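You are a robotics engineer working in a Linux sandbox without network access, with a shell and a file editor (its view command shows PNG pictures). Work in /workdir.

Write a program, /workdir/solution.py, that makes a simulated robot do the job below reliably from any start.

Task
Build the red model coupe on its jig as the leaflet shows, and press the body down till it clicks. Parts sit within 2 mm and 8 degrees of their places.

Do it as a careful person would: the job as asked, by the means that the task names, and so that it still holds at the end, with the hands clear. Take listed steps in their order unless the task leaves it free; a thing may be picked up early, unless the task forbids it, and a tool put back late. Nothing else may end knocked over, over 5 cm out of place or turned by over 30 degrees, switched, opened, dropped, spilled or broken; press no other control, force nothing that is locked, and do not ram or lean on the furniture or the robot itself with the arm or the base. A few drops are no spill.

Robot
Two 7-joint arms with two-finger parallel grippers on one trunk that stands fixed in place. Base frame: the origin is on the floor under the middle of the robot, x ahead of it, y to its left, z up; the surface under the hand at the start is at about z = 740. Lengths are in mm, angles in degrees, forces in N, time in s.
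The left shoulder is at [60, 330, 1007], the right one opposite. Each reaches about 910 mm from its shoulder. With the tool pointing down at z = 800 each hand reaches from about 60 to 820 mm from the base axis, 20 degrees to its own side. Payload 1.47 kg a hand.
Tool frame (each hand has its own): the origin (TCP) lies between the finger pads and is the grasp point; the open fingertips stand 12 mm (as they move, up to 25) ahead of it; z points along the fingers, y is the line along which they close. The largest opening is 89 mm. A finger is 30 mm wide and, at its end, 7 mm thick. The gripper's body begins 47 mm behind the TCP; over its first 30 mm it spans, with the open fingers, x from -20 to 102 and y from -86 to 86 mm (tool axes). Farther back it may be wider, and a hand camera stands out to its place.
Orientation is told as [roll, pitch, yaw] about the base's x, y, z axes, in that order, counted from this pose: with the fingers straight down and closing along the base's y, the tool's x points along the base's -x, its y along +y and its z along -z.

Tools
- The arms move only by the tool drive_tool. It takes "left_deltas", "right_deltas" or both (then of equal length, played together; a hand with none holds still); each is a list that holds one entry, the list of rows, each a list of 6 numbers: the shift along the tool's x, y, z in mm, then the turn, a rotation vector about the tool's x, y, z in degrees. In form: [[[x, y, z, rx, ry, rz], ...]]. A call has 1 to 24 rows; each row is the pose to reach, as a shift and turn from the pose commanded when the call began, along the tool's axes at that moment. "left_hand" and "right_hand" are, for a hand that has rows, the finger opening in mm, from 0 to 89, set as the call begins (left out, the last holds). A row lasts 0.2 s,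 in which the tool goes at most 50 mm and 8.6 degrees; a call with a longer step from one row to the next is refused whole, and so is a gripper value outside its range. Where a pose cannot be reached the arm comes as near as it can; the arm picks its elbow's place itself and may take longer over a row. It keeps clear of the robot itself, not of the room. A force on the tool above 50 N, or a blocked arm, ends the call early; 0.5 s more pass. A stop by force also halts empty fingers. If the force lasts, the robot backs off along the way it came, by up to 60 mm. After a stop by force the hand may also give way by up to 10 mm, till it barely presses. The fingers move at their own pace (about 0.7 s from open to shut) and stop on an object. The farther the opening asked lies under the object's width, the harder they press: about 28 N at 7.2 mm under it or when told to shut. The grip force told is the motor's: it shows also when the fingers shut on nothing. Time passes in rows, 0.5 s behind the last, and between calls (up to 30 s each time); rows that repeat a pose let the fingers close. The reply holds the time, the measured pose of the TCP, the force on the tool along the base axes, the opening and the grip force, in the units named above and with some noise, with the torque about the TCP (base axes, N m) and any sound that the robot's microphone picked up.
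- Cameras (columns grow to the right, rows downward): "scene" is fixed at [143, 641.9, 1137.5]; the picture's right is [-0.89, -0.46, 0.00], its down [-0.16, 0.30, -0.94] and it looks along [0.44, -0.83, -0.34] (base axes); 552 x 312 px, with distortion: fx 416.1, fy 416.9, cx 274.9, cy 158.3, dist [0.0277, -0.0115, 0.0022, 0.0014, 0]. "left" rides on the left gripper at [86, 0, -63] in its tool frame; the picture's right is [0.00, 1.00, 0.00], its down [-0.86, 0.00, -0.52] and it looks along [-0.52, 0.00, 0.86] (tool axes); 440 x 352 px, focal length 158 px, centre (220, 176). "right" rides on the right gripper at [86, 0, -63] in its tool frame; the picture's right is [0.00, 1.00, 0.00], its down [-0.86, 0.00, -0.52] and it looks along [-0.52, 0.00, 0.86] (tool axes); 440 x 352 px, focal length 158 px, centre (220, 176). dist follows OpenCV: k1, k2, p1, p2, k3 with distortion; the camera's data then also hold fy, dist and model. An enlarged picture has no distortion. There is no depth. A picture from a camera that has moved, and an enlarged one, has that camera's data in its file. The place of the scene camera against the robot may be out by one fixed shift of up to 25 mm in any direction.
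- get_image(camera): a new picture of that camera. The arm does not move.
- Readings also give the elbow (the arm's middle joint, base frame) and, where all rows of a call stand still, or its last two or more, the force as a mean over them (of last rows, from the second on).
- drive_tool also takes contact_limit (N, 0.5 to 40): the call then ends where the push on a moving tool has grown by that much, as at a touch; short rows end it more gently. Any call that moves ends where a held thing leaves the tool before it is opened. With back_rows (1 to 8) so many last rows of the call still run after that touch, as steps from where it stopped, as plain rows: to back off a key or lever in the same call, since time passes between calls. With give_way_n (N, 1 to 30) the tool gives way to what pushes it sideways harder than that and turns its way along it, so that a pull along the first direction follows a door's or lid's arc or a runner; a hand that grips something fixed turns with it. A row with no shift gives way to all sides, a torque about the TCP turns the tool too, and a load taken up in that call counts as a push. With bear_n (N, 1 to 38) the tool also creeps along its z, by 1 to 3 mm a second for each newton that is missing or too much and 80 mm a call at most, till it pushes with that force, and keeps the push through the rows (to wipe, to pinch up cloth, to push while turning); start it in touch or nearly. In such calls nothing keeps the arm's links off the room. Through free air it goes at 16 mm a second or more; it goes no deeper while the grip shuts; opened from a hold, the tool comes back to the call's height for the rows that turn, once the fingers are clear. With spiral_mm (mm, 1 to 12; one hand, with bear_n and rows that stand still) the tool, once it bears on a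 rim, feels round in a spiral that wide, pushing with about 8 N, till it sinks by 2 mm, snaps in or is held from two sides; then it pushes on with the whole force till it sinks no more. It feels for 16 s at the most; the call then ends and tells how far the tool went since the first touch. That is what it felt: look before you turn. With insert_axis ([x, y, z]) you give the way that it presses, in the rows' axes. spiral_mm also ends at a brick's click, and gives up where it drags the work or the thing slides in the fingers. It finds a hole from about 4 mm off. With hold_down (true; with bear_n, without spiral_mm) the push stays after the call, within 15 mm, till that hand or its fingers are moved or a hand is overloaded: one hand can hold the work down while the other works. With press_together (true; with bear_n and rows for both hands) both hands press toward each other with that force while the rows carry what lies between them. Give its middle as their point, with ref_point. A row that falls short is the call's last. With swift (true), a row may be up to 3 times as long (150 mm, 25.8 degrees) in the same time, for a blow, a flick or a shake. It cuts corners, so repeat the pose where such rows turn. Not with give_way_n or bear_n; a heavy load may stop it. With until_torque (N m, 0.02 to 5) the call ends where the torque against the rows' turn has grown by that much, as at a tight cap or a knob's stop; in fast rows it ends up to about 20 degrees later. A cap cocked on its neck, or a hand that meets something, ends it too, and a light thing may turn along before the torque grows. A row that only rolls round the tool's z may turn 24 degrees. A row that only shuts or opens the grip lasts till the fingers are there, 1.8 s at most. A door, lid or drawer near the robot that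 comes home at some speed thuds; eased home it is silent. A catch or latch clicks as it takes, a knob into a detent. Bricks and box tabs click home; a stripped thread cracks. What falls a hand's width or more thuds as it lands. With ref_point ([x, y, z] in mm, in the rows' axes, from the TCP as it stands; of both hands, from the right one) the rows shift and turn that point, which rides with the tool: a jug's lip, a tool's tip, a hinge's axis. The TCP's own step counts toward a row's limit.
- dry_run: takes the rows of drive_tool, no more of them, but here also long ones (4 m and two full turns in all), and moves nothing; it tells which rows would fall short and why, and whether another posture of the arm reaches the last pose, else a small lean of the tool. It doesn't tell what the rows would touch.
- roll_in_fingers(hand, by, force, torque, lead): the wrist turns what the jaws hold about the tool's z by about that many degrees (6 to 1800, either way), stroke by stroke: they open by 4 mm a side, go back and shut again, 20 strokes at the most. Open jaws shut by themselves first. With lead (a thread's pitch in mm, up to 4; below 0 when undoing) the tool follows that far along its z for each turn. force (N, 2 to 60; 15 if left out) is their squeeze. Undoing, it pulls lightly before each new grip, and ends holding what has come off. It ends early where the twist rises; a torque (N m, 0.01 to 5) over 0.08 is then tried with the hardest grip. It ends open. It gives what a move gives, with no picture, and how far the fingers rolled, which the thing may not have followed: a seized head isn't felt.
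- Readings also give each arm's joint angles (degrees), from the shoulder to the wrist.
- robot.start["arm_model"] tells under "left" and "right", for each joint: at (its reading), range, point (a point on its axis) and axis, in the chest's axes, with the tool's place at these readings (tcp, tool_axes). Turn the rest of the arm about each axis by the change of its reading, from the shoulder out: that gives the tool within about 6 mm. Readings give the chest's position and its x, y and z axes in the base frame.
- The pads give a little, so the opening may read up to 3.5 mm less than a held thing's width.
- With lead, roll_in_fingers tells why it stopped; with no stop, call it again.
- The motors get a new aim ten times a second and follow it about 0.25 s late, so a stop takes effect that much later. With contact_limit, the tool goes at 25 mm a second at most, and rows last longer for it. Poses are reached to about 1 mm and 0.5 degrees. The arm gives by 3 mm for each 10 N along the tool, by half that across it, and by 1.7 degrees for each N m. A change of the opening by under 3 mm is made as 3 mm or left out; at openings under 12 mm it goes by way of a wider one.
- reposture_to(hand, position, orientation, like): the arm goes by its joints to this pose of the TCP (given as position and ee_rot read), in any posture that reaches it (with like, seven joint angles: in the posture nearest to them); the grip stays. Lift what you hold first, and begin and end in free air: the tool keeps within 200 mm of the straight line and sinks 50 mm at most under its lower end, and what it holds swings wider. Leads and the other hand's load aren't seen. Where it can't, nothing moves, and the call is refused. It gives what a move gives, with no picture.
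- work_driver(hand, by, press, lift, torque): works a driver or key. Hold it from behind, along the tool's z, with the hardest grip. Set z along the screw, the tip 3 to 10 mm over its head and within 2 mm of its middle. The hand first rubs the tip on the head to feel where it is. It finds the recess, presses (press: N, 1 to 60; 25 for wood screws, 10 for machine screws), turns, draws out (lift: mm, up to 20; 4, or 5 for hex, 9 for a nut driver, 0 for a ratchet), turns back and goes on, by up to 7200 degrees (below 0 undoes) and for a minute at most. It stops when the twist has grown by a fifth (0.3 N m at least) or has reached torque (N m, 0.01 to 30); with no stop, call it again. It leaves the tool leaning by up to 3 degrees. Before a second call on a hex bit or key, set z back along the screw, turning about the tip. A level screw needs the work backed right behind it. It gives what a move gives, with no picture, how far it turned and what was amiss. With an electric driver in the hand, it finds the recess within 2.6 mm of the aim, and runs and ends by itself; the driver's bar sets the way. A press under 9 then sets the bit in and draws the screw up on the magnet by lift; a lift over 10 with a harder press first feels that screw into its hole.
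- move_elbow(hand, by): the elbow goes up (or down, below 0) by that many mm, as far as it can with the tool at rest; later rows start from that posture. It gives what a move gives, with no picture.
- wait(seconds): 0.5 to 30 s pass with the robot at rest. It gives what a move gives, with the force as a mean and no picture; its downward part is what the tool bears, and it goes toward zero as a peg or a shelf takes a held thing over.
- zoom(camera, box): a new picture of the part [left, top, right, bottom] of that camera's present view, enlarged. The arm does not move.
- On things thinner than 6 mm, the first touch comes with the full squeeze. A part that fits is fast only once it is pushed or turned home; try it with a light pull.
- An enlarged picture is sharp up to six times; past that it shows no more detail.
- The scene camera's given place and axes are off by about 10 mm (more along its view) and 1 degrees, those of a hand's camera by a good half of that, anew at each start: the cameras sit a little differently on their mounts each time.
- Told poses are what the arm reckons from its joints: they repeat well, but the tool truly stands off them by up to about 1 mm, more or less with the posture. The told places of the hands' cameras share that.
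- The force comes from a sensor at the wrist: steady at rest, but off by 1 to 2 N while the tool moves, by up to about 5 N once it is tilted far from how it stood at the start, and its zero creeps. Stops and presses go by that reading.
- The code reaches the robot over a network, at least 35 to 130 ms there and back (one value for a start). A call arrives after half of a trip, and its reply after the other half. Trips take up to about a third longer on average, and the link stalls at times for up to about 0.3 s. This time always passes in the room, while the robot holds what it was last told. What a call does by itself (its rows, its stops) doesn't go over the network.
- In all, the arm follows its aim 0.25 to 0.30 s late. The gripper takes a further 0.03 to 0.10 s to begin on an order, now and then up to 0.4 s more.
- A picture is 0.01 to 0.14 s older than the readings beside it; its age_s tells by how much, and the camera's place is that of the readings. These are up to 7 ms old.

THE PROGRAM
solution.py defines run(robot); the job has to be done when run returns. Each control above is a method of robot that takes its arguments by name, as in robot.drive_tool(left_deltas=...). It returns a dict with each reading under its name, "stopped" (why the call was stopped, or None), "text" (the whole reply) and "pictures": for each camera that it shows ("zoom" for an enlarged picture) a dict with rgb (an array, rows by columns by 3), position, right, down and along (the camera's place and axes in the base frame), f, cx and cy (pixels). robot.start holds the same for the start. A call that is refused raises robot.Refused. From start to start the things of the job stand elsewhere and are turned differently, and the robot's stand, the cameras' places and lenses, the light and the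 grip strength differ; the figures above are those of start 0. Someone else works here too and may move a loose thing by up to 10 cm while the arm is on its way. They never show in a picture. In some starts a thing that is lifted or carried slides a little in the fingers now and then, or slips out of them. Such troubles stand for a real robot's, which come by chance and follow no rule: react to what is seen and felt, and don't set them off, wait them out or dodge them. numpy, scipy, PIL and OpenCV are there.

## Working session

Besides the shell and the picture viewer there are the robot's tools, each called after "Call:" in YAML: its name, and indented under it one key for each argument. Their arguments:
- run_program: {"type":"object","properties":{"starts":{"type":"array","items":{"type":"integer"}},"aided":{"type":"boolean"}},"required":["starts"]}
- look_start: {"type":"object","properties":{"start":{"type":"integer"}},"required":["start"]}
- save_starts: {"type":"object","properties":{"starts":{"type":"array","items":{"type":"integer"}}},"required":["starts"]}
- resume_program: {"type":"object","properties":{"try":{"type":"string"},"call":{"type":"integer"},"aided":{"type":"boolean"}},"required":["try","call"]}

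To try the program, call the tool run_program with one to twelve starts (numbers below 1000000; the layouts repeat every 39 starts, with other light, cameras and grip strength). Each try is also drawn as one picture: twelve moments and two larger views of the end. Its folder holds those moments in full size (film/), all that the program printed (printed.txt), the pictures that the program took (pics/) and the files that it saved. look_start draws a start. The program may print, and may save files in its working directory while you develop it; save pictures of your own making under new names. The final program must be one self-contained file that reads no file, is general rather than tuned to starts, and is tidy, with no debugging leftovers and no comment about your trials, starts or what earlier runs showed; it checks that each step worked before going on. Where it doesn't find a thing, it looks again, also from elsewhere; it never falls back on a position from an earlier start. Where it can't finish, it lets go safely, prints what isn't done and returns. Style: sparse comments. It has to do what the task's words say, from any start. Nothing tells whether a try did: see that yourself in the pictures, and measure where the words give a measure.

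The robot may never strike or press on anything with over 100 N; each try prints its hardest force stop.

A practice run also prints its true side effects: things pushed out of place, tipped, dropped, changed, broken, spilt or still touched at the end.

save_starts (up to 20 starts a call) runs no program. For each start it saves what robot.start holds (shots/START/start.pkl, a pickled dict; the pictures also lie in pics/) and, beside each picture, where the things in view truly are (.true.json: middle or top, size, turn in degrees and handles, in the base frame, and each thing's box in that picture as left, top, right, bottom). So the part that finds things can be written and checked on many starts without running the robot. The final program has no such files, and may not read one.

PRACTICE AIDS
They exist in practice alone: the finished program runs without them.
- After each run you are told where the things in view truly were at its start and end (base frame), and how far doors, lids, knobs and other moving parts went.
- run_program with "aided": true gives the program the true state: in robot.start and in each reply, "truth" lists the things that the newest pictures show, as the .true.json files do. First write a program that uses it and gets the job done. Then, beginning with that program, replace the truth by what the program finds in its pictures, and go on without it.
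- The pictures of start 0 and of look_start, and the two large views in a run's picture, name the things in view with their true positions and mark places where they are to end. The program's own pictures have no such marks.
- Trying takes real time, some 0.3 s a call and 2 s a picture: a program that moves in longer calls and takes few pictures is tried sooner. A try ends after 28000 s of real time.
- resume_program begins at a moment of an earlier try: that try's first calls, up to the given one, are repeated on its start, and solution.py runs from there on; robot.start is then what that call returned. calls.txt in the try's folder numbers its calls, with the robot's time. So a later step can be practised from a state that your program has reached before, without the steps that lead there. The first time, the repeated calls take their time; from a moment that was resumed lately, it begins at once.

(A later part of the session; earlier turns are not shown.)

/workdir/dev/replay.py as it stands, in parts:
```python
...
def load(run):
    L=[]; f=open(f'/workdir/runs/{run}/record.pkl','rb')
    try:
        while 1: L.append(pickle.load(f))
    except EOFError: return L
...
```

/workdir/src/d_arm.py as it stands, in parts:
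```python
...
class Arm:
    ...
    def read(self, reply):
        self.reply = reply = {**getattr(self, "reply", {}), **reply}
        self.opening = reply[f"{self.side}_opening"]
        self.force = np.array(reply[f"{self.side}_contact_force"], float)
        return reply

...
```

```bash
cd /workdir && cat src/d_table.py src/e_cal.py src/f_kit.py
```

```text
from d_arm import *  #DEV

# ---------------------------------------------------------------- what is on the table, and the ways round it


class Stuck(Exception):
    """The job cannot go on."""


class Setback(Exception):
    """A step went wrong and is to be begun again."""


class Part:
    def __init__(self, kind, pose):
        self.kind, self.shape, self.pose = kind, kind.shape, pose
        self.place = None  # on the floor pan, once it is fitted

    @property
    def middle(self):
        return apply(self.pose, self.shape.middle)


class Table:
    def __init__(self):
        self.jig = self.leaflet = None
        self.parts = []

    @property
    def level(self):
        return TABLE_HEIGHT if self.jig is None else self.jig[2, 3] + TABLE_Z

    def things(self, without=None):
        fixed = [(PAN, self.jig), (BOARD, self.jig), (LEAFLET, self.leaflet)]
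        return [thing for thing in fixed if thing[1] is not None] + [(part.shape, part.pose) for part in self.parts if part is not without]

    def room(self, tools, narrow, wide, without=None):
        """How far the hand stays from everything in each of these poses, which lie near one another."""
        cloud = np.vstack([apply(pose, shape.cloud) for shape, pose in self.things(without)])
        boxes = hand_boxes(narrow, wide)
        corners = tools[:, None, :3, 3] + hand_corners(narrow, wide) @ tools[:, :3, :3].transpose(0, 2, 1)
        local = apply(inv(self.jig), corners)
        floor = np.minimum(local[..., 2] - TABLE_Z, np.maximum(beyond_board(local).max(2), local[..., 2] - MAT_Z))
        room = (floor - 6 * (hand_corners(narrow, wide)[:, 2] < -40)).min(1)
        above = room > 0
        if above.any():
            distance = norm((cloud - tools[above, :3, 3].mean(0))[:, :2], axis=1)
            fingers = room_around(tools[above], boxes[:4], cloud[distance < wide / 2 + 65])
            palm = room_around(tools[above], boxes[4:], cloud[distance < 220][::4]) - 9
            room[above] = np.min([room[above], fingers, palm], axis=0)
        return room

    def cleared(self, arm, tool):
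        """The pose raised over everything and drawn back from the leaflet."""
        corners = np.vstack([hand_corners(0, WIDEST), arm.load])
        tops = [apply(part.pose, part.shape.corners)[:, 2].max() for part in self.parts]
        tool = shift(z=max(max(tops + [self.level + 52]) + 10 - apply(tool, corners)[:, 2].min(), 0)) @ tool
        if self.leaflet is None:
            return tool
        x, y, z = apply(inv(self.leaflet) @ tool, corners).T
        depth = np.minimum(x - z * LEAFLET_SLOPE + 12, 2 * (LEAFLET_HALF_WIDTH + 50 - abs(y))).max()
        return shift(*-max(depth, 0) * self.leaflet[:3, 0]) @ tool

    def admits(self, arm, tool):
        return arm.strain(tool) < np.inf and close(tool, self.cleared(arm, tool), 0.5, 1)

    def travel(self, arm, goal, opening=None):
        """Goes up, across over everything, and down."""
        for _ in range(2):
            start, end = self.cleared(arm, arm.pose), self.cleared(arm, goal)
            if arm.move(start, *(self.cleared(arm, pose) for pose in arm.leg(start, end)), goal, opening=opening):
                return
            print("  travel fell short", untwist(inv(goal) @ arm.pose).round(1), arm.reply["stopped"], arm.reply[f"{arm.side}_joint angles"])  #DEV
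            if arm.reply["stopped"]:
                break
        raise Setback(f"the {arm.side} arm did not get through")
from d_table import *  #DEV

# ---------------------------------------------------------------- finding the jig and truing the cameras


def find_jig(table, arm):
    """The floor pan's rough pose, from the green board that it stands on."""
    for x, y in ((480, -60), (420, 120), (420, -240)):
        table.travel(arm, tool_pose([x, y, 1100], arm.bearing(shift(x, y)) + 30 * arm.sign, -10), WIDEST)
        view = arm.look_wide()
        mask = cv2.morphologyEx(greenish(view.tone).astype(np.uint8), cv2.MORPH_CLOSE, np.ones((3, 3)))
        outlines, _ = cv2.findContours(mask, cv2.RETR_EXTERNAL, cv2.CHAIN_APPROX_NONE)
        if not outlines:
            continue
        rim = view.on_level(max(outlines, key=cv2.contourArea)[:, 0], TABLE_HEIGHT + MAT_Z - TABLE_Z)
        centre, size, yaw = cv2.minAreaRect(rim[:, :2].astype(np.float32))
        if norm(sorted(size, reverse=True) - np.ptp(BOARD_BOUNDS, axis=0)) > 50:
            continue
        yaw += 90 * (size[0] < size[1])
        guesses = [shift(*centre, TABLE_HEIGHT - TABLE_Z) @ turn(z=yaw + way) @ shift(*-BOARD_BOUNDS.mean(0)) for way in (0, 180)]
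        view = arm.look(np.vstack([apply(guess, PAN.corners) for guess in guesses]), 15)
        fits = [refine(PAN, [view], pose, (4, 3, 2, 1), (5, 5, 1, 0.01, 0.01, 2)) for pose in search(PAN, [view], guesses, lattice(24, 2), 1.2)]
        jig = max(fits, key=lambda pose: edge_support(PAN, [view], pose))
        if edge_support(PAN, [view], jig) > 0.25:
            return jig
    raise Stuck("the jig was not found")


def calibrate(table, arm, jig):
    """Finds how the camera sits on the hand from views of the pan and the fingers; returns the pan's pose."""
    pans, fingers = [], []
    for yaw, slant, pitch, opening in ((10, 5, -10, 30), (70, 40, 20, 60), (170, 15, 0, WIDEST)):
        table.travel(arm, arm.viewpoint(jig[:3, 3], yaw * arm.sign, slant, 190, pitch), opening)
        pans += [arm.look(apply(jig, box(0, 92 * end, -38, 38, 0, 8)), 12) for end in SIDES]
        fingers.append(arm.look(np.vstack([apply(pose, FINGER.points) for pose in finger_poses(arm.pose, arm.opening)]), 8))
        fingers[-1].blockers = []

    def seen_pans(numbers):
        return [inv(view.told @ twist(numbers[:6])) @ nudge(jig, np.r_[numbers[6:9] + numbers[10 + i // 2 * 3:][:3], 0, 0, numbers[9]])
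                for i, view in enumerate(pans)]

    def layout(numbers):
        items = [(PAN, view, view.pose @ pose) for view, pose in zip(pans, seen_pans(numbers))]
        for view in fingers:
            tool = view.pose @ inv(CAMERA @ twist(numbers[:6]))
            items += [(FINGER, view, pose) for pose in finger_poses(tool, view.opening)]
        return items

    def supports(numbers, of):
        return [edge_support(shape, [view], pose) for shape, view, pose in layout(numbers) if shape is of]

    def misses(numbers):
        gaps = [untwist(inv(fit) @ pose) / [0.5, 0.5, 0.5, 0.3, 0.3, 0.2] for fit, pose in zip(fits, seen_pans(numbers)[::2])]
        return np.concatenate(gaps + [numbers / slack])

    fits = []
    for pair in zip(pans[::2], pans[1::2]):
        guesses = [shift(*along * unit(pair[0].eye - jig[:3, 3])) @ jig @ turn(z=yaw) for along in range(-24, 25, 3) for yaw in (-3, -1.5, 0, 1.5, 3)]
        tries = [refine(PAN, pair, pose, (4, 3, 2.5, 2, 1, 0.6), (10, 10, 10, 2, 2, 2)) for pose in search(PAN, pair, guesses, lattice(36, 2), 1.2, 3)]
        if DEBUG: print([(untwist(t).round(1).tolist(), round(edge_support(PAN, pair, t), 2)) for t in tries])  #DEV
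        fits.append(inv(pair[0].pose) @ max(tries, key=lambda pose: edge_support(PAN, pair, pose)))
    slack = np.array([5] * 3 + [1] * 3 + [15] * 3 + [3] + [0.2] * 9, float)
    numbers = least_squares(misses, np.zeros(len(slack)), loss="soft_l1").x
    slide = np.zeros(len(slack))  # the pan alone hardly tells the camera's place along the fingers
    slide[:3], slide[8] = CAMERA[2, :3], -1
    numbers = max((numbers + along * slide for along in np.arange(-10, 10, 0.5)), key=lambda n: sum(supports(n, FINGER)))
    numbers = adjust(layout, slack, (1.5, 1.5, 1.2, 0.8, 0.6, 0.4, 0.4), numbers)
    support = supports(numbers, PAN) + supports(numbers, FINGER)
    print("cal", arm.side, numbers[:6].round(1), abs(numbers[10:]).max().round(2), min(support[:6]).round(2), min(support[6:]).round(2))  #DEV
    if DEBUG: DEBUG(layout(numbers))  #DEV
    if min(support) < 0.25 or min(support[6:]) < 0.42:
        return None
    arm.mount = twist(numbers[:6])
    return nudge(jig, np.r_[numbers[6:9], 0, 0, numbers[9]])


def overview(arm, low, high, z, grain=0.6):
    """One picture of a patch of the table as if taken straight down, put together from enlarged ones."""
    eye = (arm.pose @ CAMERA @ arm.mount)[:3, 3]
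    width, height = ((high - low)[::-1] / grain).astype(int)
    picture = dict(rgb=np.zeros((height, width, 3)), position=eye, right=[0, 1, 0], down=[1, 0, 0], along=[0, 0, -1],
                   f=(eye[2] - z) / grain, cx=(eye[1] - low[1]) / grain, cy=(eye[0] - low[0]) / grain)
    whole = View(picture, np.eye(4))
    grid = np.dstack(np.meshgrid(np.arange(width), np.arange(height))).astype(np.float32)
    marks = np.float32([(0.3, 0.3), (0.7, 0.3), (0.7, 0.7), (0.3, 0.7)] * whole.size)

    def pixels_in(view):
        return cv2.perspectiveTransform(grid, cv2.getPerspectiveTransform(marks, np.float32(view.project(whole.on_level(marks, z)))))

    wide = arm.look_wide()
    coarse = sample(wide.rgb, pixels_in(wide)).astype(np.float32)
    total, weight = 1e-3 * coarse, np.full((height, width, 1), 1e-3, np.float32)
    xs, ys = (np.linspace(a, b, int(np.ceil((b - a) / (300 * grain))) + 1) for a, b in zip(low, high))
    for (x0, x1), (y0, y1) in itertools.product(zip(xs, xs[1:]), zip(ys, ys[1:])):
        tile = arm.look(box(x0, x1, y0, y1, z, z), 6)
        pixels = pixels_in(tile)
        room = np.minimum(pixels, tile.size.astype(np.float32) - 1 - pixels)
        share = np.clip(np.minimum(room[..., :1], room[..., 1:]), 0, 12)
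        fine = sample(tile.rgb, pixels).astype(np.float32)
        inside = share[..., 0] > 0
        if inside.any():
            total += share * fine * np.median((coarse[inside][::7] + 1) / (fine[inside][::7] + 1), axis=0)
            weight += share
    whole = View(dict(picture, rgb=np.clip(total / weight, 0, 255)), np.eye(4))
    whole.source = wide
    return whole


def vantage(table, arm, eye, points):
    """A pose in reach, with the camera near the eye, that shows most of the points; and its cost."""
    options = []
    lens = arm.lens
    for pull, yaw, pitch in itertools.product((0, 0.08, 0.16, 0.3), range(0, 360, 30), (-15, -5, 5, 15)):
        tool = arm.viewpoint(eye + pull * (arm.shoulder - eye), yaw, 0, 0, pitch)
        if table.admits(arm, tool):
            lens.pose, lens.blockers = tool @ CAMERA, [(FINGER, pose) for pose in finger_poses(tool, WIDEST)]
            swing = abs(arm.wrist_turn(tool) - arm.wrist_turn(arm.pose))
            options.append((1 - lens.shows(points).mean() + pull / 2 + swing / 6000, tool))
    return min(options, key=lambda option: option[0], default=(np.inf, None))
from e_cal import *  #DEV

# ---------------------------------------------------------------- the kit

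HALF_TURN = turn(z=180)


class Kind:
    """A sort of part. Its symmetries leave it the same; its twins only look nearly the same.

    A hold is the axis along which the fingers close, the block that they close on, and a cost."""

    def __init__(self, name, shape, paint, holds, symmetries=(), twins=()):
        self.name, self.shape, self.paint, self.holds = name, shape, list(PAINTS).index(paint), holds
        self.symmetries = np.array([np.eye(4), *symmetries])
        self.twins = [shift(*shape.middle) @ twin @ shift(*-shape.middle) for twin in twins]
        self.stances = self._stances()

    def _stances(self):
        """The ways in which it can lie, upright first."""
        faces = ConvexHull(self.shape.corners).equations
        height = -(faces[:, :3] @ self.shape.skin.mean(0) + faces[:, 3])
        ups = [UP]
        for axis in np.vstack([np.eye(3)[:2], -np.eye(3)]):
            up = -faces[np.where(faces[:, :3] @ axis < -0.7, height, np.inf).argmin(), :3]
            if (self.symmetries[:, :3, :3] @ up @ np.transpose(ups)).max() < 0.95:
                ups.append(up)
        return [turn(*unit(np.cross(up, UP) + [1e-6, 0, 0]) * angle(up, UP)) for up in ups]

    def lying(self, attitude, spot):
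        """The pose with the middle over the spot and the lowest point level with it."""
        return shift(*spot - np.r_[apply(attitude, self.shape.middle)[:2], apply(attitude, self.shape.corners)[:, 2].min()]) @ attitude

    @cached_property
    def grips(self):
        """The tool's poses in the part's frame, with the width and the cost of each."""
        tools, widths, costs = [], [], []
        for axis, block, penalty in self.holds:
            frame = shift(*block.mean(0)) @ dict(x=turn(z=90), y=turn(), z=turn(x=90))[axis] @ DOWN
            length, width, height = np.ptp(apply(inv(frame), block), axis=0)
            face = apply(frame, lattice(7, 1)[:, [0, 2, 1]] / 15 * [length, 0, height])
            for pitch, flip in itertools.product([0] if len(self.symmetries) > 30 else range(0, 360, 15), (0, 180)):
                turned = frame @ turn(y=pitch) @ turn(z=flip)
                x, _, z = apply(inv(turned), face).T
                for side, depth in itertools.product((0, -4, 4, -7, 7, -10, 10, -14, 14), np.arange(z.min() + 3, z.max() + 4, max(1.2, z.max() / 4))):
                    covered = (abs(x - side) < 14.5) & (z < depth - 0.7) & (z > depth - 34)
                    area = covered.mean() * length * height
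                    if area > min(20, 0.5 * length * height):
                        lever = norm((face[covered].mean(0) - block.mean(0))[:2])
                        tools.append(turned @ shift(side, 0, depth - tip_reach(width)))
                        widths.append(width)
                        costs.append(penalty + 6 / np.sqrt(area) + 0.08 * lever + 0.01 * abs(side))
        tools, widths, costs = np.array(tools), np.array(widths), np.array(costs)
        free = np.ones(len(tools), bool)
        for width in set(widths):
            free[widths == width] = room_around(tools[widths == width], hand_boxes(width + 3, width + 3), self.shape.cloud) > 0.5
        return tools[free], widths[free], costs[free]


AXLE = Kind("wheel set", axle_shape(), "black",
            [("y", box(-9, 9, -38.5, 38.5, -9, 9), 0), ("y", box(-9, 9, 28.5, 38.5, -12, 12), 3), ("x", box(-13, 13, 29.5, 37.5, -3, 3), 3)],
            [turn(z=way) @ turn(y=roll) for way in (0, 180) for roll in range(0, 360, 10)][1:])
ENGINE = Kind("engine", engine_shape(), "steel",
              [("x", box(-18.3, 19.3, -12, 12, 5, 14.5), 0), ("y", box(-14, 14, -20.35, 20.35, 8.5, 14.5), 0)], twins=[HALF_TURN])
PLENUM = Kind("plenum", plenum_shape(), "steel", [(axis, box(-15.05, 15.05, -5.55, 5.55, 0, 9), cost) for axis, cost in zip("xyz", (0, 1, 1))],
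              [HALF_TURN])
SILENCER = Kind("silencer", silencer_shape(), "bronze",
                [("y", box(-5.5, 5.5, -21.05, 21.05, 0, 12), 0), ("x", box(-7.4, 5.55, -21, 21, 0, 12), 1.5), ("z", box(-5.5, 5.5, -21, 21, 0, 12), 1)],
                twins=[HALF_TURN])
SPARE = Kind("spare wheel", spare_shape(), "yellow", [("y", box(-4, 4, -11, 11, 0.5, 7.5), 0), ("z", box(-8, 8, -8, 8, 0, 8), 1)],
             [turn(z=yaw) for yaw in range(15, 360, 15)])
TUB = Kind("tub", tub_shape(), "red", [("y", box(-18, 18, -32.25, 32.25, 0, 14), 0), ("x", box(-33.95, 33.95, -20, 20, 0, 9.7), 0.3)])
SEAT = Kind("seat", seat_shape(), "tan",
            [("y", box(-16.5, -13.5, -6.35, 6.35, 22.5, 30), 0), ("y", box(-12, -8, -9.05, 9.05, 5, 20), 0), ("y", box(-11, 11, -9.65, 9.65, 0, 4), 0.3)])
DASHBOARD = Kind("dashboard", dashboard_shape(), "red",
                 [("y", box(-6, 6, -29, 29, 0, 8.9), 0), ("x", box(-6.05, 6.05, -25, 6, 0, 8.9), 1), ("z", box(-6, 6, -25, 6, 0, 8.9), 1.5)])
BODY = Kind("body", body_shape(), "red", [("y", box(-12, 20, -39.8, 39.8, 7, 21), 0)])
WING = Kind("wing", wing_shape(), "black", [("y", box(-8.8, 7.8, -34.08, 34.08, 4.1, 12.7), 0), ("x", box(-7.9, 7.3, -20, 20, 6, 10.7), 3)],
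            twins=[HALF_TURN])
PLAINEST_FIRST = [[BODY], [TUB], [DASHBOARD], [SPARE], [SEAT], [ENGINE], [WING], [AXLE], [SILENCER, PLENUM]]

# The leaflet's steps: each part with its place on the floor pan
STEPS = [(AXLE, (-51, 0, 4.2)), (AXLE, (56, 0, 4.2)), (ENGINE, (-53.36, 0, 0)), (PLENUM, (-53, 10, 14.5)), (PLENUM, (-53, -10, 14.5)),
         (SILENCER, (-82, 0, 0)), (SPARE, (75, 0, 0)), (TUB, (3, 0, 0)), (SEAT, (-5.1, 16, 1.6)), (SEAT, (-5.1, -16, 1.6)),
         (DASHBOARD, (29.5, 0, 9.8)), (BODY, (0, 0, -1.9)), (WING, (-80, 0, 29.1))]
```

```bash
cd /workdir && cat src/g_find.py src/h_plan.py
```

```text
from f_kit import *  #DEV

# ---------------------------------------------------------------- finding the parts in overviews


def ramp(value, zero, one):
    return np.clip((value - zero) / (one - zero), 0, 1).astype(np.float32)


def true_up(view, jig):
    """Turns the camera a trifle, so that the mat and the pan show where they are."""
    def layout(step):
        return [(shape, view, view.pose @ inv(view.pose @ turn(*step)) @ jig) for shape in (MAT, PAN)]
    view.pose = view.pose @ turn(*adjust(layout, [0.1] * 3, (3.5, 2.5, 1.5, 1.1)))


def map_paints(view, jig):
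    """Marks, paint by paint, what stands out from the mat and the table."""
    on_board = view.silhouette(BOARD.solids[:1], jig)
    inner = cv2.erode(view.silhouette(MAT.solids, jig).astype(np.uint8), disc(7)) > 0
    view.credit = np.where(view.silhouette(BOARD.solids[:1], jig, 3) & ~inner, 0.35, 1).astype(np.float32)
    mat = on_board & greenish(view.plain)
    traits = cv2.transform(view.plain, np.array([[1, -1, 0], [0, 1, -1], [1 / 3] * 3]))
    bare, usual = (mat, MAT_TRAITS) if mat.mean() > 0.05 else (~on_board, WOOD_TRAITS)
    traits += np.float32(usual) - np.median(traits[bare][::11], axis=0)
    small, table = traits[::6, ::6], ~on_board[::6, ::6]
    wood = np.median(small[table], axis=0) if table.any() else np.zeros(3)
    for spread in ((0.05, 0.08, 0.4), (0.04, 0.07, 0.15)):
        weight = (table * np.exp(-(((small - wood) / spread) ** 2).sum(2)) + 1e-5)[..., None] * np.ones(3)
        wood = cv2.GaussianBlur(small * weight, (0, 0), 6) / cv2.GaussianBlur(weight, (0, 0), 6)
    odd_wood = ramp(norm((traits - cv2.resize(wood, view.size)) / (0.1, 0.16, 0.25), axis=2), 0.6, 1.2)
    odd_mat = ramp(norm((traits - MAT_TRAITS) / (0.2, 0.25, 0.8), axis=2), 0.7, 1.2)
    odd = np.where(inner, odd_mat, np.minimum(odd_mat, odd_wood))
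    odd = cv2.morphologyEx(cv2.morphologyEx(odd, cv2.MORPH_CLOSE, disc(3)), cv2.MORPH_OPEN, disc(7))
    view.paints = np.array([odd * np.prod([ramp(np.minimum(traits[..., i] - low, high - traits[..., i]), -0.1, 0)
                                           for i, (low, high) in enumerate(ranges)], axis=0) for ranges in PAINTS.values()])
    view.paints[:, view.silhouette(BOARD.solids[1:], jig, 2)] = 0
    for finger, pose in view.source.blockers:
        view.paints[:, view.silhouette(finger.solids[:5], pose, 12)] = 0


def account_for(views, shape, pose):
    """Keeps a known thing from being taken for another."""
    for view in views:
        view.paints[:, view.silhouette(shape.solids, pose, 3)] = 0
        view.blockers.append((shape, pose))


def find_leaflet(views, jig):
    foot = jig @ shift(0, BOARD_BOUNDS[1, 1] + 40, TABLE_Z)
    guesses = [foot @ shift(x, y) @ turn(z=90 + yaw) for x in range(-120, 121, 40) for y in (-20, 20) for yaw in np.arange(-8, 8, 0.7)]
    fits = [refine(LEAFLET_FOOT, views, pose, (5, 3, 2), (10, 10, 0.01, 0.01, 0.01, 2))
            for pose in search(LEAFLET_FOOT, views, guesses, lattice(20, 2), 1.6, 6)]
    return max(fits, key=lambda pose: edge_support(LEAFLET_FOOT, views, pose) * paint_support(LEAFLET_FOOT, views, pose))


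def likely_spots(kind, views, jig, apart):
    """Where the overviews show most of the kind's paint, best first and so many radii apart."""
    grid = apply(jig, np.dstack(np.meshgrid(np.arange(-620, 620, 2.0), np.arange(-420, 360, 2.0), MAT_Z + kind.shape.middle[2])))
    total = count = 0
    for view in views:
        pixels = view.project(grid)
        inside = ((pixels > 0) & (pixels < view.size - 1)).all(2)
        total, count = total + sample(view.paints[kind.paint], pixels) * inside, count + inside
    radius = kind.shape.radius
    area = cv2.GaussianBlur(cv2.filter2D(4 * total / np.maximum(count, 1), -1, disc(int(radius) + 1).astype(float)), (0, 0), radius / 8)
    while area.max() > 0.15 * radius ** 2:
        spot = grid.reshape(-1, 3)[area.argmax()]
        area[norm(grid - spot, axis=2) < apart * radius] = 0
        yield spot


def ways_to_lie(kind, stances, spot, jig):
    """The poses that a part may have at a spot: on the mat, the table or the pan, or slanted over the board's edge."""
    local, radius = apply(inv(jig), spot), kind.shape.radius
    beyond = beyond_board(local)
    floors = ((MAT_Z, beyond.max() < 15), (TABLE_Z, beyond.max() > -10), (0, abs(local[0]) < 95 and abs(local[1]) < 38))
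    rests = [(np.eye(4), z) for z, possible in floors if possible]
    for axis in np.flatnonzero((abs(beyond - 5) < radius) & (beyond.max() < radius + 5)):
        outward = np.eye(3)[axis] * np.sign(local[axis])
        rests += [(turn(*np.cross(UP, outward) * slant), TABLE_Z) for slant in (7, 15, 25, 37, 50) if slant < 900 / radius]
    attitudes = []
    for stance, yaw in itertools.product(stances, np.arange(0, 360, min(12, 260 / radius))):
        attitude = turn(z=yaw) @ stance
        if not attitudes or np.einsum("sij,aij->sa", attitude @ kind.symmetries[1:], attitudes).max(initial=0) < 3.982:
            attitudes.append(attitude)
    return [jig @ kind.lying(slope @ attitude, np.r_[local[:2], z]) for slope, z in rests for attitude in attitudes]


def paint_support(shape, views, pose):
    values = [[0.0]]
    for view in views:
        index = shape.skin_seen(apply(inv(pose), view.eye))
        index = index[view.shows(apply(pose, shape.skin[index]))]
        column, row = view.project(apply(pose, shape.skin[index])).round().astype(int).T
        values.append(view.paints[shape.paint[index], row, column] * 0.7 + view.paints[-1, row, column] * 0.3)
    return np.concatenate(values).mean()


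def likeness(kind, views, pose):
    """From 0 to 1: edges where they are due, the right paints inside the outline, and none just outside it."""
    shape = kind.shape
    rings = [view.silhouette(shape.solids, pose, 8) & ~view.silhouette(shape.solids, pose, 2) for view in views]
    spilt = np.mean([view.paints[kind.paint][ring].sum() / max(ring.sum(), 1) for view, ring in zip(views, rings)])
    return edge_support(shape, views, pose) * paint_support(shape, views, pose) ** 1.5 * (1 - spilt)


def fit_at(kind, stances, spot, views, jig):
    shape = kind.shape
    views = sorted((view for view in views if view.shows(spot[None], 20)[0]), key=lambda view: norm(view.project(spot) - view.size / 2))[:2]
    if not views:
        return 0.0, shift(*spot)
    guesses = search(shape, views, ways_to_lie(kind, stances, spot, jig), lattice(7 + 0.3 * shape.radius, 1.3), 0.9, 6)
    fits = [refine(shape, views, pose, (2.5, 2, 1.5, 1), (3, 3, 2, 6, 6, 8), 200) for pose in guesses]
    return max(((likeness(kind, views, pose), pose) for pose in fits), key=lambda fit: fit[0])


def clash(shape, pose, other, other_pose):
    near = norm(apply(pose, shape.middle) - apply(other_pose, other.middle)) < shape.radius + other.radius
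    return near and (other.distance(apply(inv(other_pose) @ pose, shape.skin[:300])) < 1).mean() > 0.15


def find_parts(wanted, views, jig, ruled_out=()):
    """(kind, pose) for as many of the wanted kinds as the views show: the plainest finds first, fallen parts last."""
    wanted, found = list(wanted), []

    def candidates(kind, stances, apart, spare):
        spots = (spot for spot in likely_spots(kind, views, jig, apart)
                 if not any(other is kind and norm((spot - place)[:2]) < kind.shape.radius for other, place in ruled_out))
        return [(kind, *fit_at(kind, stances, spot, views, jig)) for spot in itertools.islice(spots, wanted.count(kind) + spare)]

    def accept(fits, least):
        for kind, score, pose in sorted(fits, key=lambda fit: -fit[1] * fit[0].shape.radius ** 0.5):
            if score > least and kind in wanted and not any(clash(kind.shape, pose, other.shape, at) for other, at in found):
                wanted.remove(kind)
                found.append((kind, pose))
                account_for(views, kind.shape, pose)
                find_parts.scores[id(pose)] = (score, least)  #DEV

    find_parts.scores = {}  #DEV
    for apart, spare, least in ((1.1, 2, 0.27), (0.6, 7, 0.2)):
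        for rivals in PLAINEST_FIRST:
            accept([fit for kind in rivals if kind in wanted for fit in candidates(kind, kind.stances[:1], apart, spare)], least)
    accept([fit for kind in dict.fromkeys(wanted) for fit in candidates(kind, kind.stances, 1.1, 4)], 0.09)
    return found
from g_find import *  #DEV

# ---------------------------------------------------------------- choosing grips

PICK_GAP, RELEASE_GAP = 6.0, 3.0  # how much wider than the part the fingers stand
REGRIP_COST = 4.0


def tightness(room, least=0.6):
    return np.where(room > least, 0.5 * np.maximum(2.6 - room, 0) ** 2, np.inf)


def pose_costs(table, arms, part, pose, gap, easy_lean, roll=0.0):
    """The tool's poses by symmetry and grip for the part at a pose, and by arm what they cost."""
    grips, widths, _ = part.kind.grips
    tools = (pose @ part.kind.symmetries)[:, None] @ grips @ shift(z=15) @ turn(x=roll) @ shift(z=-15)
    strain = np.array([arm.strain(tools) + 0.2 * arm.strain(shift(z=40) @ tools) for arm in arms])
    room = np.zeros(tools.shape[:2])
    for width in set(widths):
        some = (lean_of(tools) < 66) & (strain.min(0) < np.inf) & (widths == width)
        room[some] = table.room(tools[some], width - 2, min(width + gap + 0.4 * abs(roll), WIDEST), part)
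    return tools, strain + tightness(room) + (lean_of(tools) / easy_lean) ** 2 + abs(roll) / 4


def bare_table_costs(kind, tools, widths):
    """The cost of each of these poses of the tool over a bare table at z = 0."""
    room = np.zeros(tools.shape[:-2])
    for width in set(widths):
        corners = hand_corners(width - 2, min(width + PICK_GAP, WIDEST))
        some = tools[..., widths == width, 2, :]
        room[..., widths == width] = (some[..., :3] @ corners.T + some[..., 3:] - 8 * (corners[:, 2] < -40)).min(-1)
    return tightness(room, 1.0) + np.where(lean_of(tools) < 62, (lean_of(tools) / 45) ** 2, np.inf)


class Plan:
    """What it costs to get a part to its place from each grip, be it by setting it down and taking it anew."""

    def __init__(self, table, arms, part, goal):
        self.table, self.arms, self.part, self.goal = table, arms, part, goal
        kind = part.kind
        grips, widths, own = kind.grips
        self.direct = pose_costs(table, arms, part, goal, RELEASE_GAP, 18)[1].min(1)
        self.rests = np.array([kind.lying(stance, np.zeros(3)) for stance in kind.stances])
        self.rest_tools = (self.rests[:, None] @ kind.symmetries)[:, :, None] @ grips
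        self.rest_costs = bare_table_costs(kind, self.rest_tools, widths)
        self.tallness = np.array([apply(rest, kind.shape.middle)[2] / 10 for rest in self.rests]) * (np.arange(len(self.rests)) > 0)
        at_rest = self.rest_costs.min(1)
        self.via_table = np.full(len(grips), np.inf)
        for _ in range(4):
            self.onward = own + np.minimum(self.direct.min(0), self.via_table)
            self.via_table = (at_rest + ((at_rest + self.onward).min(1) + self.tallness)[:, None]).min(0) + REGRIP_COST

    def picks(self):
        """Ways to take the part as it lies, as (arm, the tool's pose, the part's pose in the tool, width), best first."""
        part = self.part
        grips, widths, own = part.kind.grips
        for rolls in ([0], [-6, 6], [-12, 12], [-20, 20]):
            tools, costs = map(np.array, zip(*(pose_costs(self.table, self.arms, part, part.pose, PICK_GAP, 45, roll) for roll in rolls)))
            costs = costs + own + np.minimum(self.direct, self.via_table)[:, None]
            while costs.min() < np.inf:
                roll, hand, symmetry, grip = np.unravel_index(costs.argmin(), costs.shape)
                tool = tools[roll, symmetry, grip]
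                print(f"  pick {self.arms[hand].side} cost {costs.min():.1f} own {own[grip]:.1f} direct {self.direct[hand, grip]:.1f} w{widths[grip]:.0f} lean {lean_of(tool):.0f} roll {rolls[roll]}")  #DEV
                yield self.arms[hand], tool, inv(part.kind.symmetries[symmetry] @ grips[grip]), widths[grip]
                costs[:, hand][abs(tools - tool)[..., :3, :3].max((-1, -2)) < 0.2] = np.inf

    def fitting(self, arm, held, width):
        """The cost of fitting the part as it is held, and the tool's pose for it."""
        tools = self.goal @ self.part.kind.symmetries @ inv(held)
        room = self.table.room(tools, width - 2, width + RELEASE_GAP, self.part)
        costs = arm.strain(tools) + tightness(room + 0.4, 0.45) + (lean_of(tools) / 18) ** 2
        return costs.min(), tools[costs.argmin()]

    def setting_down(self, arm, held, width, spot):
        """The cost of setting the part down at a free spot and going on from there, and the tool's pose for it."""
        options = []
        for yaw, (i, rest) in itertools.product(range(0, 360, 20), enumerate(self.rests)):
            frame = shift(*spot) @ turn(z=yaw)
            tools = rest @ self.part.kind.symmetries @ inv(held)
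            costs = bare_table_costs(self.part.kind, shift(z=0.8) @ tools, np.full(len(tools), width)) + arm.strain(frame @ tools)
            after = self.rest_costs[i] + self.onward
            if costs.min() < np.inf and after.min() < np.inf:
                good = after < after.min() + 3
                after = min((after[good] + other.strain(frame @ self.rest_tools[i][good])).min() for other in self.arms)
                options.append((costs.min() + self.tallness[i] + REGRIP_COST + after, frame @ tools[costs.argmin()]))
        return min(options, key=lambda option: option[0], default=(np.inf, None))
```

```bash
cd /workdir && cat dev/x_survey.py dev/x_rec.py dev/replay.py dev/t4.py dev/t9.py dev/build.py dev/ed.py dev/tr.py dev/sheet.py; ls runs shots | head -80
```

```text
import pickle,time
def run(robot):
    t=time.time()
    left,right=Arm(robot,'left'),Arm(robot,'right')
    left.park()
    jig=find_jig(right); print('rough',untwist(jig).round(1))
    jig=calibrate(right,jig); print('jig',untwist(jig).round(2))
    out=[]
    mid=apply(jig,[0,40,MAT_Z]); arm=right
    for dx,dy in((10,-300),(-130,-70),(-130,70),(10,300)):
        if arm is right and mid[1]+dy>0:
            right.park(); arm=left
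            j=calibrate(left,jig); left.offset=(jig-j)[:3,3]; print('jig',untwist(j).round(2))
        ys=sorted([mid[1]-80*np.sign(dy),mid[1]+460*np.sign(dy)])
        low,high=np.array([mid[0]-310,ys[0]]),np.array([mid[0]+230,ys[1]])
        pts=np.r_[(low+high)/2,mid[2]]+lattice(240,40)
        c,goal=vantage(arm,mid+[dx,dy,400],pts)
        ok=arm.travel(goal)
        v=overview(arm,low,high,mid[2]+5)
        def d(v): return dict(rgb=v.rgb,position=v.eye,right=v.pose[:3,0],down=v.pose[:3,1],along=v.pose[:3,2],f=v.focal,cx=v.centre[0]+.5,cy=v.centre[1]+.5)
        out.append(dict(d(v),source=d(v.source),tool=v.source.tool,side=arm.side))
    pickle.dump(dict(jig=jig,views=out),open('survey.pkl','wb'))
import pickle as _pk, time as _tm
class _Rec:
    def __init__(s,r):
        s.r=r; s.start=r.start; s.Refused=r.Refused; s.f=open('record.pkl','wb'); s.n=0; s.put('start',{},r.start)
    def put(s,name,kw,rep):
        rep=dict(rep); rep['pictures']={k:{a:b for a,b in p.items() if a!='rgb'} for k,p in rep.get('pictures',{}).items()}
        _pk.dump((name,kw,rep),s.f); s.f.flush()
    def __getattr__(s,name):
        def call(**kw):
            s.n+=1; CALLS[0]=s.n
            try: rep=getattr(s.r,name)(**kw)
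            except s.Refused as e:
                s.put(name,kw,dict(refused=str(e))); raise
            s.put(name,kw,rep); return rep
        return call
CALLS=[0]
_run=run
def run(robot):
    np.set_printoptions(suppress=True,linewidth=200,legacy='1.25')
    _run(robot if hasattr(robot,'replay') else _Rec(robot))
import sys,pickle,glob,cv2,json,numpy as np
sys.path[:0]=['/workdir/src','/workdir/dev']
np.set_printoptions(suppress=True,linewidth=200,legacy='1.25')
from sheet import sheet
def load(run):
    L=[]; f=open(f'/workdir/runs/{run}/record.pkl','rb')
    try:
        while 1: L.append(pickle.load(f))
    except EOFError: return L
class End(BaseException): pass
class Replay:
    replay=True
    class Refused(Exception): pass
    def __init__(s,run,stop=None):
        s.run=run; s.L=load(run)[:stop]; s.n=0; s.start=s.get(0)
    def get(s,n):
        rep=dict(s.L[n][2])
        rep['pictures']={k:dict(p,rgb=cv2.imread(f'/workdir/runs/{s.run}/pics/{n:03d}_{k}.png')[...,::-1]) for k,p in rep['pictures'].items()}
        return rep
    def __getattr__(s,name):
        def call(**kw):
            s.n+=1
            if s.n>=len(s.L) or s.L[s.n][0]!=name: raise End(s.n,name)
            if 'refused' in s.L[s.n][2]: raise s.Refused(s.L[s.n][2]['refused'])
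            return s.get(s.n)
        return call
def overlay(v,items,gamma=.7,s=1,flip=False,text=None):
    from c_fit import Edges,apply
    im=(255*(v.rgb/255.)**gamma).astype('u1'); im=cv2.resize(im,None,fx=s,fy=s,interpolation=cv2.INTER_CUBIC)
    for sh,T in items:
        e=Edges(sh,v,T,.6,3000); px=(v.project(apply(T,e.points))+.5)*s-.5
        ok=e.weights(e.offset,max(.6*e.scale,2))/np.maximum(e.length,1e-3)>.2
        for q,o in zip(px,ok): im[int(round(q[1])):int(round(q[1]))+1+(s>1.4),int(round(q[0])):int(round(q[0]))+1+(s>1.4)]=(0,255,255) if o else (255,0,255)
    im=np.ascontiguousarray(im[::-1,::-1]) if flip else im
    if text: cv2.putText(im,text,(3,14),0,.5,(0,0,0),3); cv2.putText(im,text,(3,14),0,.5,(255,255,0),1)
    return im
from replay import *
from g_find import *
import tr,time,re
PLAINEST_FIRST=sum(PLAINEST_FIRST,[])
NM={'wheel set':'wheel set','engine':'engine block','plenum':'intake plenum','silencer':'rear silencer','spare wheel':'spare wheel','tub':'cockpit tub','seat':'tan bucket seat','dashboard':'cockpit dashboard','body':'coupe body','wing':'rear wing'}
def survey(s):
    d=pickle.load(open(sorted(glob.glob(f'/workdir/runs/00[78]_start{s}/survey.pkl'))[-1],'rb')); V=[]
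    for p in d['views']:
        v=View(p,np.eye(4)); v.source=View(p['source'],np.eye(4)); v.source.blockers=[(FINGER,q) for q in finger_poses(p['tool'],89)]; V.append(v); true_up(v,d['jig'])
    return d['jig'],V
if __name__=='__main__':
  for s in sys.argv[1:]:
    t=time.time(); jig,V=survey(s); T=tr.truth(s); out=[]
    for v in V: map_paints(v,jig)
    t1=time.time(); lf=find_leaflet(V,jig); account_for(V,LEAFLET,lf); account_for(V,PAN,jig)
    masks=[(v.paints[-1]*255).astype('u1')[::-1,::-1] for v in V]
    line=f'{s}: t{t1-t:.0f},{time.time()-t1:.0f} leaflet {untwist(lf)[[0,1,5]].round(0)}'
    W=PLAINEST_FIRST+[AXLE,SEAT,PLENUM]
    for k,p in find_parts(W,V,jig):
            m=apply(p,k.shape.middle); c=min((t for t in T if t['name']==NM[k.name]),key=lambda t:norm(m-t['centre']))
            dy=(heading(p[:3,0])-c['yaw']+180)%360-180; tilt=angle(p[:3,2],UP)
            if k.twins: dy=(dy+90)%180-90
            if k is AXLE: dy=(heading(p[:3,1])-90-c['yaw']+90)%180-90
            bad=norm(m-c['centre'])>6 or (abs(dy)>6 and k is not SPARE) or (k is not AXLE and abs(tilt-c['tilt'])>8)
            sc,le=find_parts.scores[id(p)]
            if bad or sc<.28: line+=' | %s %.2f'%(k.name[:4],sc)+(f' BAD(d{norm(m-c["centre"]):.0f} y{dy:.0f} t{tilt:.0f}/{c["tilt"]})' if bad else '')
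            out.append((k.name,p)); W.remove(k)
    line+=''.join(' MISSING '+k.name for k in W)
    print(line,f't{time.time()-t:.0f}',flush=True)
    pickle.dump((jig,lf,out),open(f'/workdir/dev/lay{s}.pkl','wb'))
    K={k.name:k for k in PLAINEST_FIRST}
    for v in V: v.blockers=[]
    sheet([overlay(V[i],[(K[n].shape,p) for n,p in out]+[(LEAFLET,lf)],flip=True)[:760] for i in (2,1)]+[masks[i][:760] for i in (2,1)],2)
from replay import *
from h_plan import *
import time
K={k.name:k for k in sum(PLAINEST_FIRST,[])}
class R: pass
for s in sys.argv[1:]:
    r=R(); r.start=pickle.load(open(f'shots/{s}/start.pkl','rb')); arms=[Arm(r,'left'),Arm(r,'right')]
    T=Table(); T.jig,T.leaflet,out=pickle.load(open(f'dev/lay{s}.pkl','rb')); T.parts=[Part(K[n],p) for n,p in out]
    for k,pl in STEPS:
        t=time.time(); part=[p for p in T.parts if p.kind is k and p.place is None][0]; goal=T.jig@shift(*pl)
        P=Plan(T,arms,part,goal); print(s,k.name,part.middle.round(0),len(k.grips[0]),len(k.stances),end=' ')
        for arm,tool,held,w in P.picks():
            c,tl=P.fitting(arm,held,w); c2,t2=P.setting_down(arm,held,w,np.array([400,0,740.]))
            if len(sys.argv)==2: print('      fit',c.round(1),'tip',apply(inv(goal)@tl,[0,0,tip_reach(w)]).round(1),lean_of(tl).round(),'down',round(c2,1),f't{time.time()-t:.1f}')
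            break
        else: print('NONE')
        part.pose=goal; part.place=pl
"""usage: build.py [--final] [extra.py ...]; joins src/*.py into solution.py. Lines ending in #DEV are dropped in the final build."""
import sys,glob,re
final='--final' in sys.argv
out=''
for f in sorted(glob.glob('/workdir/src/[a-z]_*.py'))+[a for a in sys.argv[1:] if a.endswith('.py')]:
    t=''
    for l in open(f):
        if re.match(r'from [a-z]_\w+ import',l): continue
        if final and l.rstrip().endswith('#DEV'): continue
        t+=l
    out+=t.strip('\n')+'\n\n\n'
open('/workdir/solution.py','w').write(out.rstrip('\n')+'\n')
compile(out,'solution.py','exec')
def sub(f,a,b,n=1):
    p=f if f.startswith('/') else '/workdir/src/'+f; s=open(p).read()
    assert s.count(a)>=1,('missing',f,a[:70])
    assert n!=1 or s.count(a)==1,('many',f,a[:70])
    open(p,'w').write(s.replace(a,b))
def between(f,a,b,new):
    p='/workdir/src/'+f; s=open(p).read(); i=s.index(a); j=s.index(b,i) if b else len(s)
    open(p,'w').write(s[:i]+new+s[j:])
import json,glob,pickle
def truth(s):
    T={}
    for f in glob.glob(f'/workdir/shots/{s}/pics/*.true.json'):
        for t in json.load(open(f))['things']:
            T[(t['name'],tuple(t['centre']))]=t
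    return list(T.values())
if __name__=='__main__':
    for s in range(20):
        st=pickle.load(open(f'/workdir/shots/{s}/start.pkl','rb'))
        print('==',s,st['left_position'],st['right_position'],st['chest position'],st['pictures']['scene']['position'])
        print('; '.join(f"{t['name'].split()[-1] if t['name']!='wheel set' else 'axle'} {int(t['centre'][0])},{int(t['centre'][1])},{int(t['foot_top_z'][0])} y{int(t['yaw'])}"+(f" t{t['tilt']}" if t.get('tilt') else '') for t in sorted(truth(s),key=lambda t:t['name'])))
import sys,cv2,numpy as np
def sheet(ims,cols,out='/workdir/dev/v.png',scale=1,gamma=1):
    h=max(i.shape[0] for i in ims); w=max(i.shape[1] for i in ims)
    rows=(len(ims)+cols-1)//cols
    S=np.zeros((rows*h,cols*w,3),np.uint8)
    for k,i in enumerate(ims):
        if i.ndim==2: i=np.dstack([i]*3)
        S[k//cols*h:k//cols*h+i.shape[0],k%cols*w:k%cols*w+i.shape[1]]=i
    if gamma!=1: S=(255*(S/255.)**gamma).astype(np.uint8)
    if scale!=1: S=cv2.resize(S,None,fx=scale,fy=scale,interpolation=cv2.INTER_AREA if scale<1 else cv2.INTER_CUBIC)
    cv2.imwrite(out,S[...,::-1])
runs:
002_start0
003_start0
004_start0
005_start0
006_start2
006_start7
007_start1
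007_start10
007_start11
007_start2
007_start4
007_start7
008_start0
008_start11
008_start12
008_start15
008_start16
008_start17
008_start18
008_start3
008_start5
008_start8

shots:
0
1
10
11
12
13
14
15
16
17
18
19
2
3
4
5
6
7
8
9
```

View /workdir/start0/pics/000_scene.png

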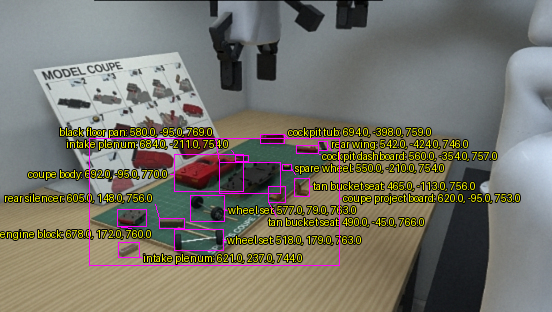

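```bash
cd /workdir && python3 dev/t4.py 0 && python3 - <<'E'
import json,glob,pickle
print(open(glob.glob('shots/0/pics/*scene.true.json')[0]).read()[:1500])
st=pickle.load(open('shots/0/start.pkl','rb'))
print([k for k in st]); print(st['text'][:1500])
E
cat runs/008_start0/calls.txt | head -30; cat runs/008_start0/printed.txt | tail; ls runs/008_start0
```

```text
0: t1,3 leaflet [793. -68.  -2.] | plen 0.40 BAD(d1 y-180 t3/0) | plen 0.40 BAD(d2 y-0 t14/0) t31
{"time_s": 0.0, "things": [{"name": "wheel set", "centre": [518.0, 179.0, 763.0], "size": [26.0, 77.0, 26.0], "yaw": -48.0, "tilt": 7, "foot_top_z": [748.0, 777.0], "box": [174, 229, 223, 250]}, {"name": "wheel set", "centre": [577.0, 79.0, 763.0], "size": [26.0, 77.0, 26.0], "yaw": -108.0, "tilt": 7, "foot_top_z": [748.0, 777.0], "box": [190, 195, 224, 221]}, {"name": "engine block", "centre": [678.0, 172.0, 760.0], "size": [37.0, 41.0, 20.0], "yaw": -169.0, "tilt": 0, "foot_top_z": [750.0, 770.0], "box": [117, 209, 146, 226]}, {"name": "intake plenum", "centre": [621.0, 237.0, 744.0], "size": [30.0, 11.0, 9.0], "yaw": 80.0, "tilt": 0, "foot_top_z": [740.0, 749.0], "box": [118, 242, 139, 257]}, {"name": "intake plenum", "centre": [684.0, -211.0, 754.0], "size": [30.0, 11.0, 9.0], "yaw": 11.0, "tilt": 0, "foot_top_z": [750.0, 759.0], "box": [235, 155, 248, 161]}, {"name": "rear silencer", "centre": [605.0, 148.0, 756.0], "size": [11.0, 42.0, 12.0], "yaw": 117.0, "tilt": 0, "foot_top_z": [750.0, 762.0], "box": [159, 218, 184, 228]}, {"name": "spare wheel", "centre": [550.0, -210.0, 754.0], "size": [22.0, 22.0, 8.0], "yaw": -80.0, "tilt": 0, "foot_top_z": [750.0, 758.0], "box": [282, 164, 291, 170]}, {"name": "cockpit tub", "centre": [694.0, -398.0, 759.0], "size": [68.0, 65.0, 20.0], "yaw": 27.0, "tilt": 11, "foot_top_z":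 [740.0, 777.0], "box": [260, 134, 284, 143]}, {"name": "tan bucket seat", "centre": [490.0, -45.0, 766.0], "size": [30.0, 19.0, 32.0], "yaw": 1.0, "tilt": 0,
['stopped', 'text', 'clock', 'left_position', 'left_ee_rot', 'left_contact_force', 'left_ft_torque', 'left_opening', 'left_grip_force', 'left_joint angles', 'left_elbow', 'right_position', 'right_ee_rot', 'right_contact_force', 'right_ft_torque', 'right_opening', 'right_grip_force', 'right_joint angles', 'right_elbow', 'chest position', 'chest axes', 'pictures', 'arm_model']
clock: 0.0
left_position: [443.8, 131.3, 1030.6]
left_ee_rot: [0.0, 0.1, 0.1]
left_contact_force: [0.0, 0.0, 0.1]
left_ft_torque: [0.0, 0.0, 0.0]
left_opening: 88.9
left_grip_force: 0.3
left_joint angles: [49.7, -9.5, -20.7, 116.0, -3.5, 73.0, -149.6]
left_elbow: [73.9, 342.0, 1304.0]
right_position: [409.0, -215.9, 1098.4]
right_ee_rot: [0.1, 0.0, 0.0]
right_contact_force: [0.2, 0.0, 0.0]
right_ft_torque: [-0.01, 0.02, 0.0]
right_opening: 88.9
right_grip_force: 0.2
right_joint angles: [79.2, -33.6, -43.9, 115.3, -22.5, 90.2, -139.6]
right_elbow: [72.2, -465.0, 1271.9]
chest position: [0.2, 0.2, 1007.0]
chest axes: [[1.0, 0.0004, 0.0], [-0.0004, 1.0, 0.0], [0.0, 0.0, 1.0]]
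1 2.4 s drive_tool
2 4.4 s drive_tool
3 4.5 s zoom
4 4.6 s zoom
5 7.1 s drive_tool
6 7.2 s zoom
7 7.2 s zoom
8 7.3 s zoom
9 10.2 s drive_tool
10 10.3 s zoom
11 10.4 s zoom
12 10.5 s zoom
13 14.3 s drive_tool
14 14.4 s zoom
15 14.5 s zoom
16 14.6 s zoom
17 19.7 s drive_tool
18 19.8 s zoom
19 19.9 s zoom
20 20.1 s zoom
21 20.2 s zoom
22 20.3 s zoom
23 20.4 s zoom
24 20.6 s zoom
25 20.7 s zoom
26 20.8 s zoom
27 20.9 s zoom
28 26.5 s drive_tool
29 27.7 s drive_tool
30 27.9 s zoom
rough [574.5 -95.5 765.8  -0.    0.  -90.6]
cal right [-0.2 -0.2  1.4 -0.7  0.1 -0.5] 0.18 0.5 0.7
jig [579.97 -94.82 767.09  -0.     0.   -90.1 ]
cal left [-0.4 -0.4 -3.7 -0.   0.2 -0. ] 0.19 0.52 0.67
jig [579.94 -93.05 766.49  -0.     0.   -89.91]
calls.txt
film
film.png
pics
printed.txt
solution.py
survey.pkl
```

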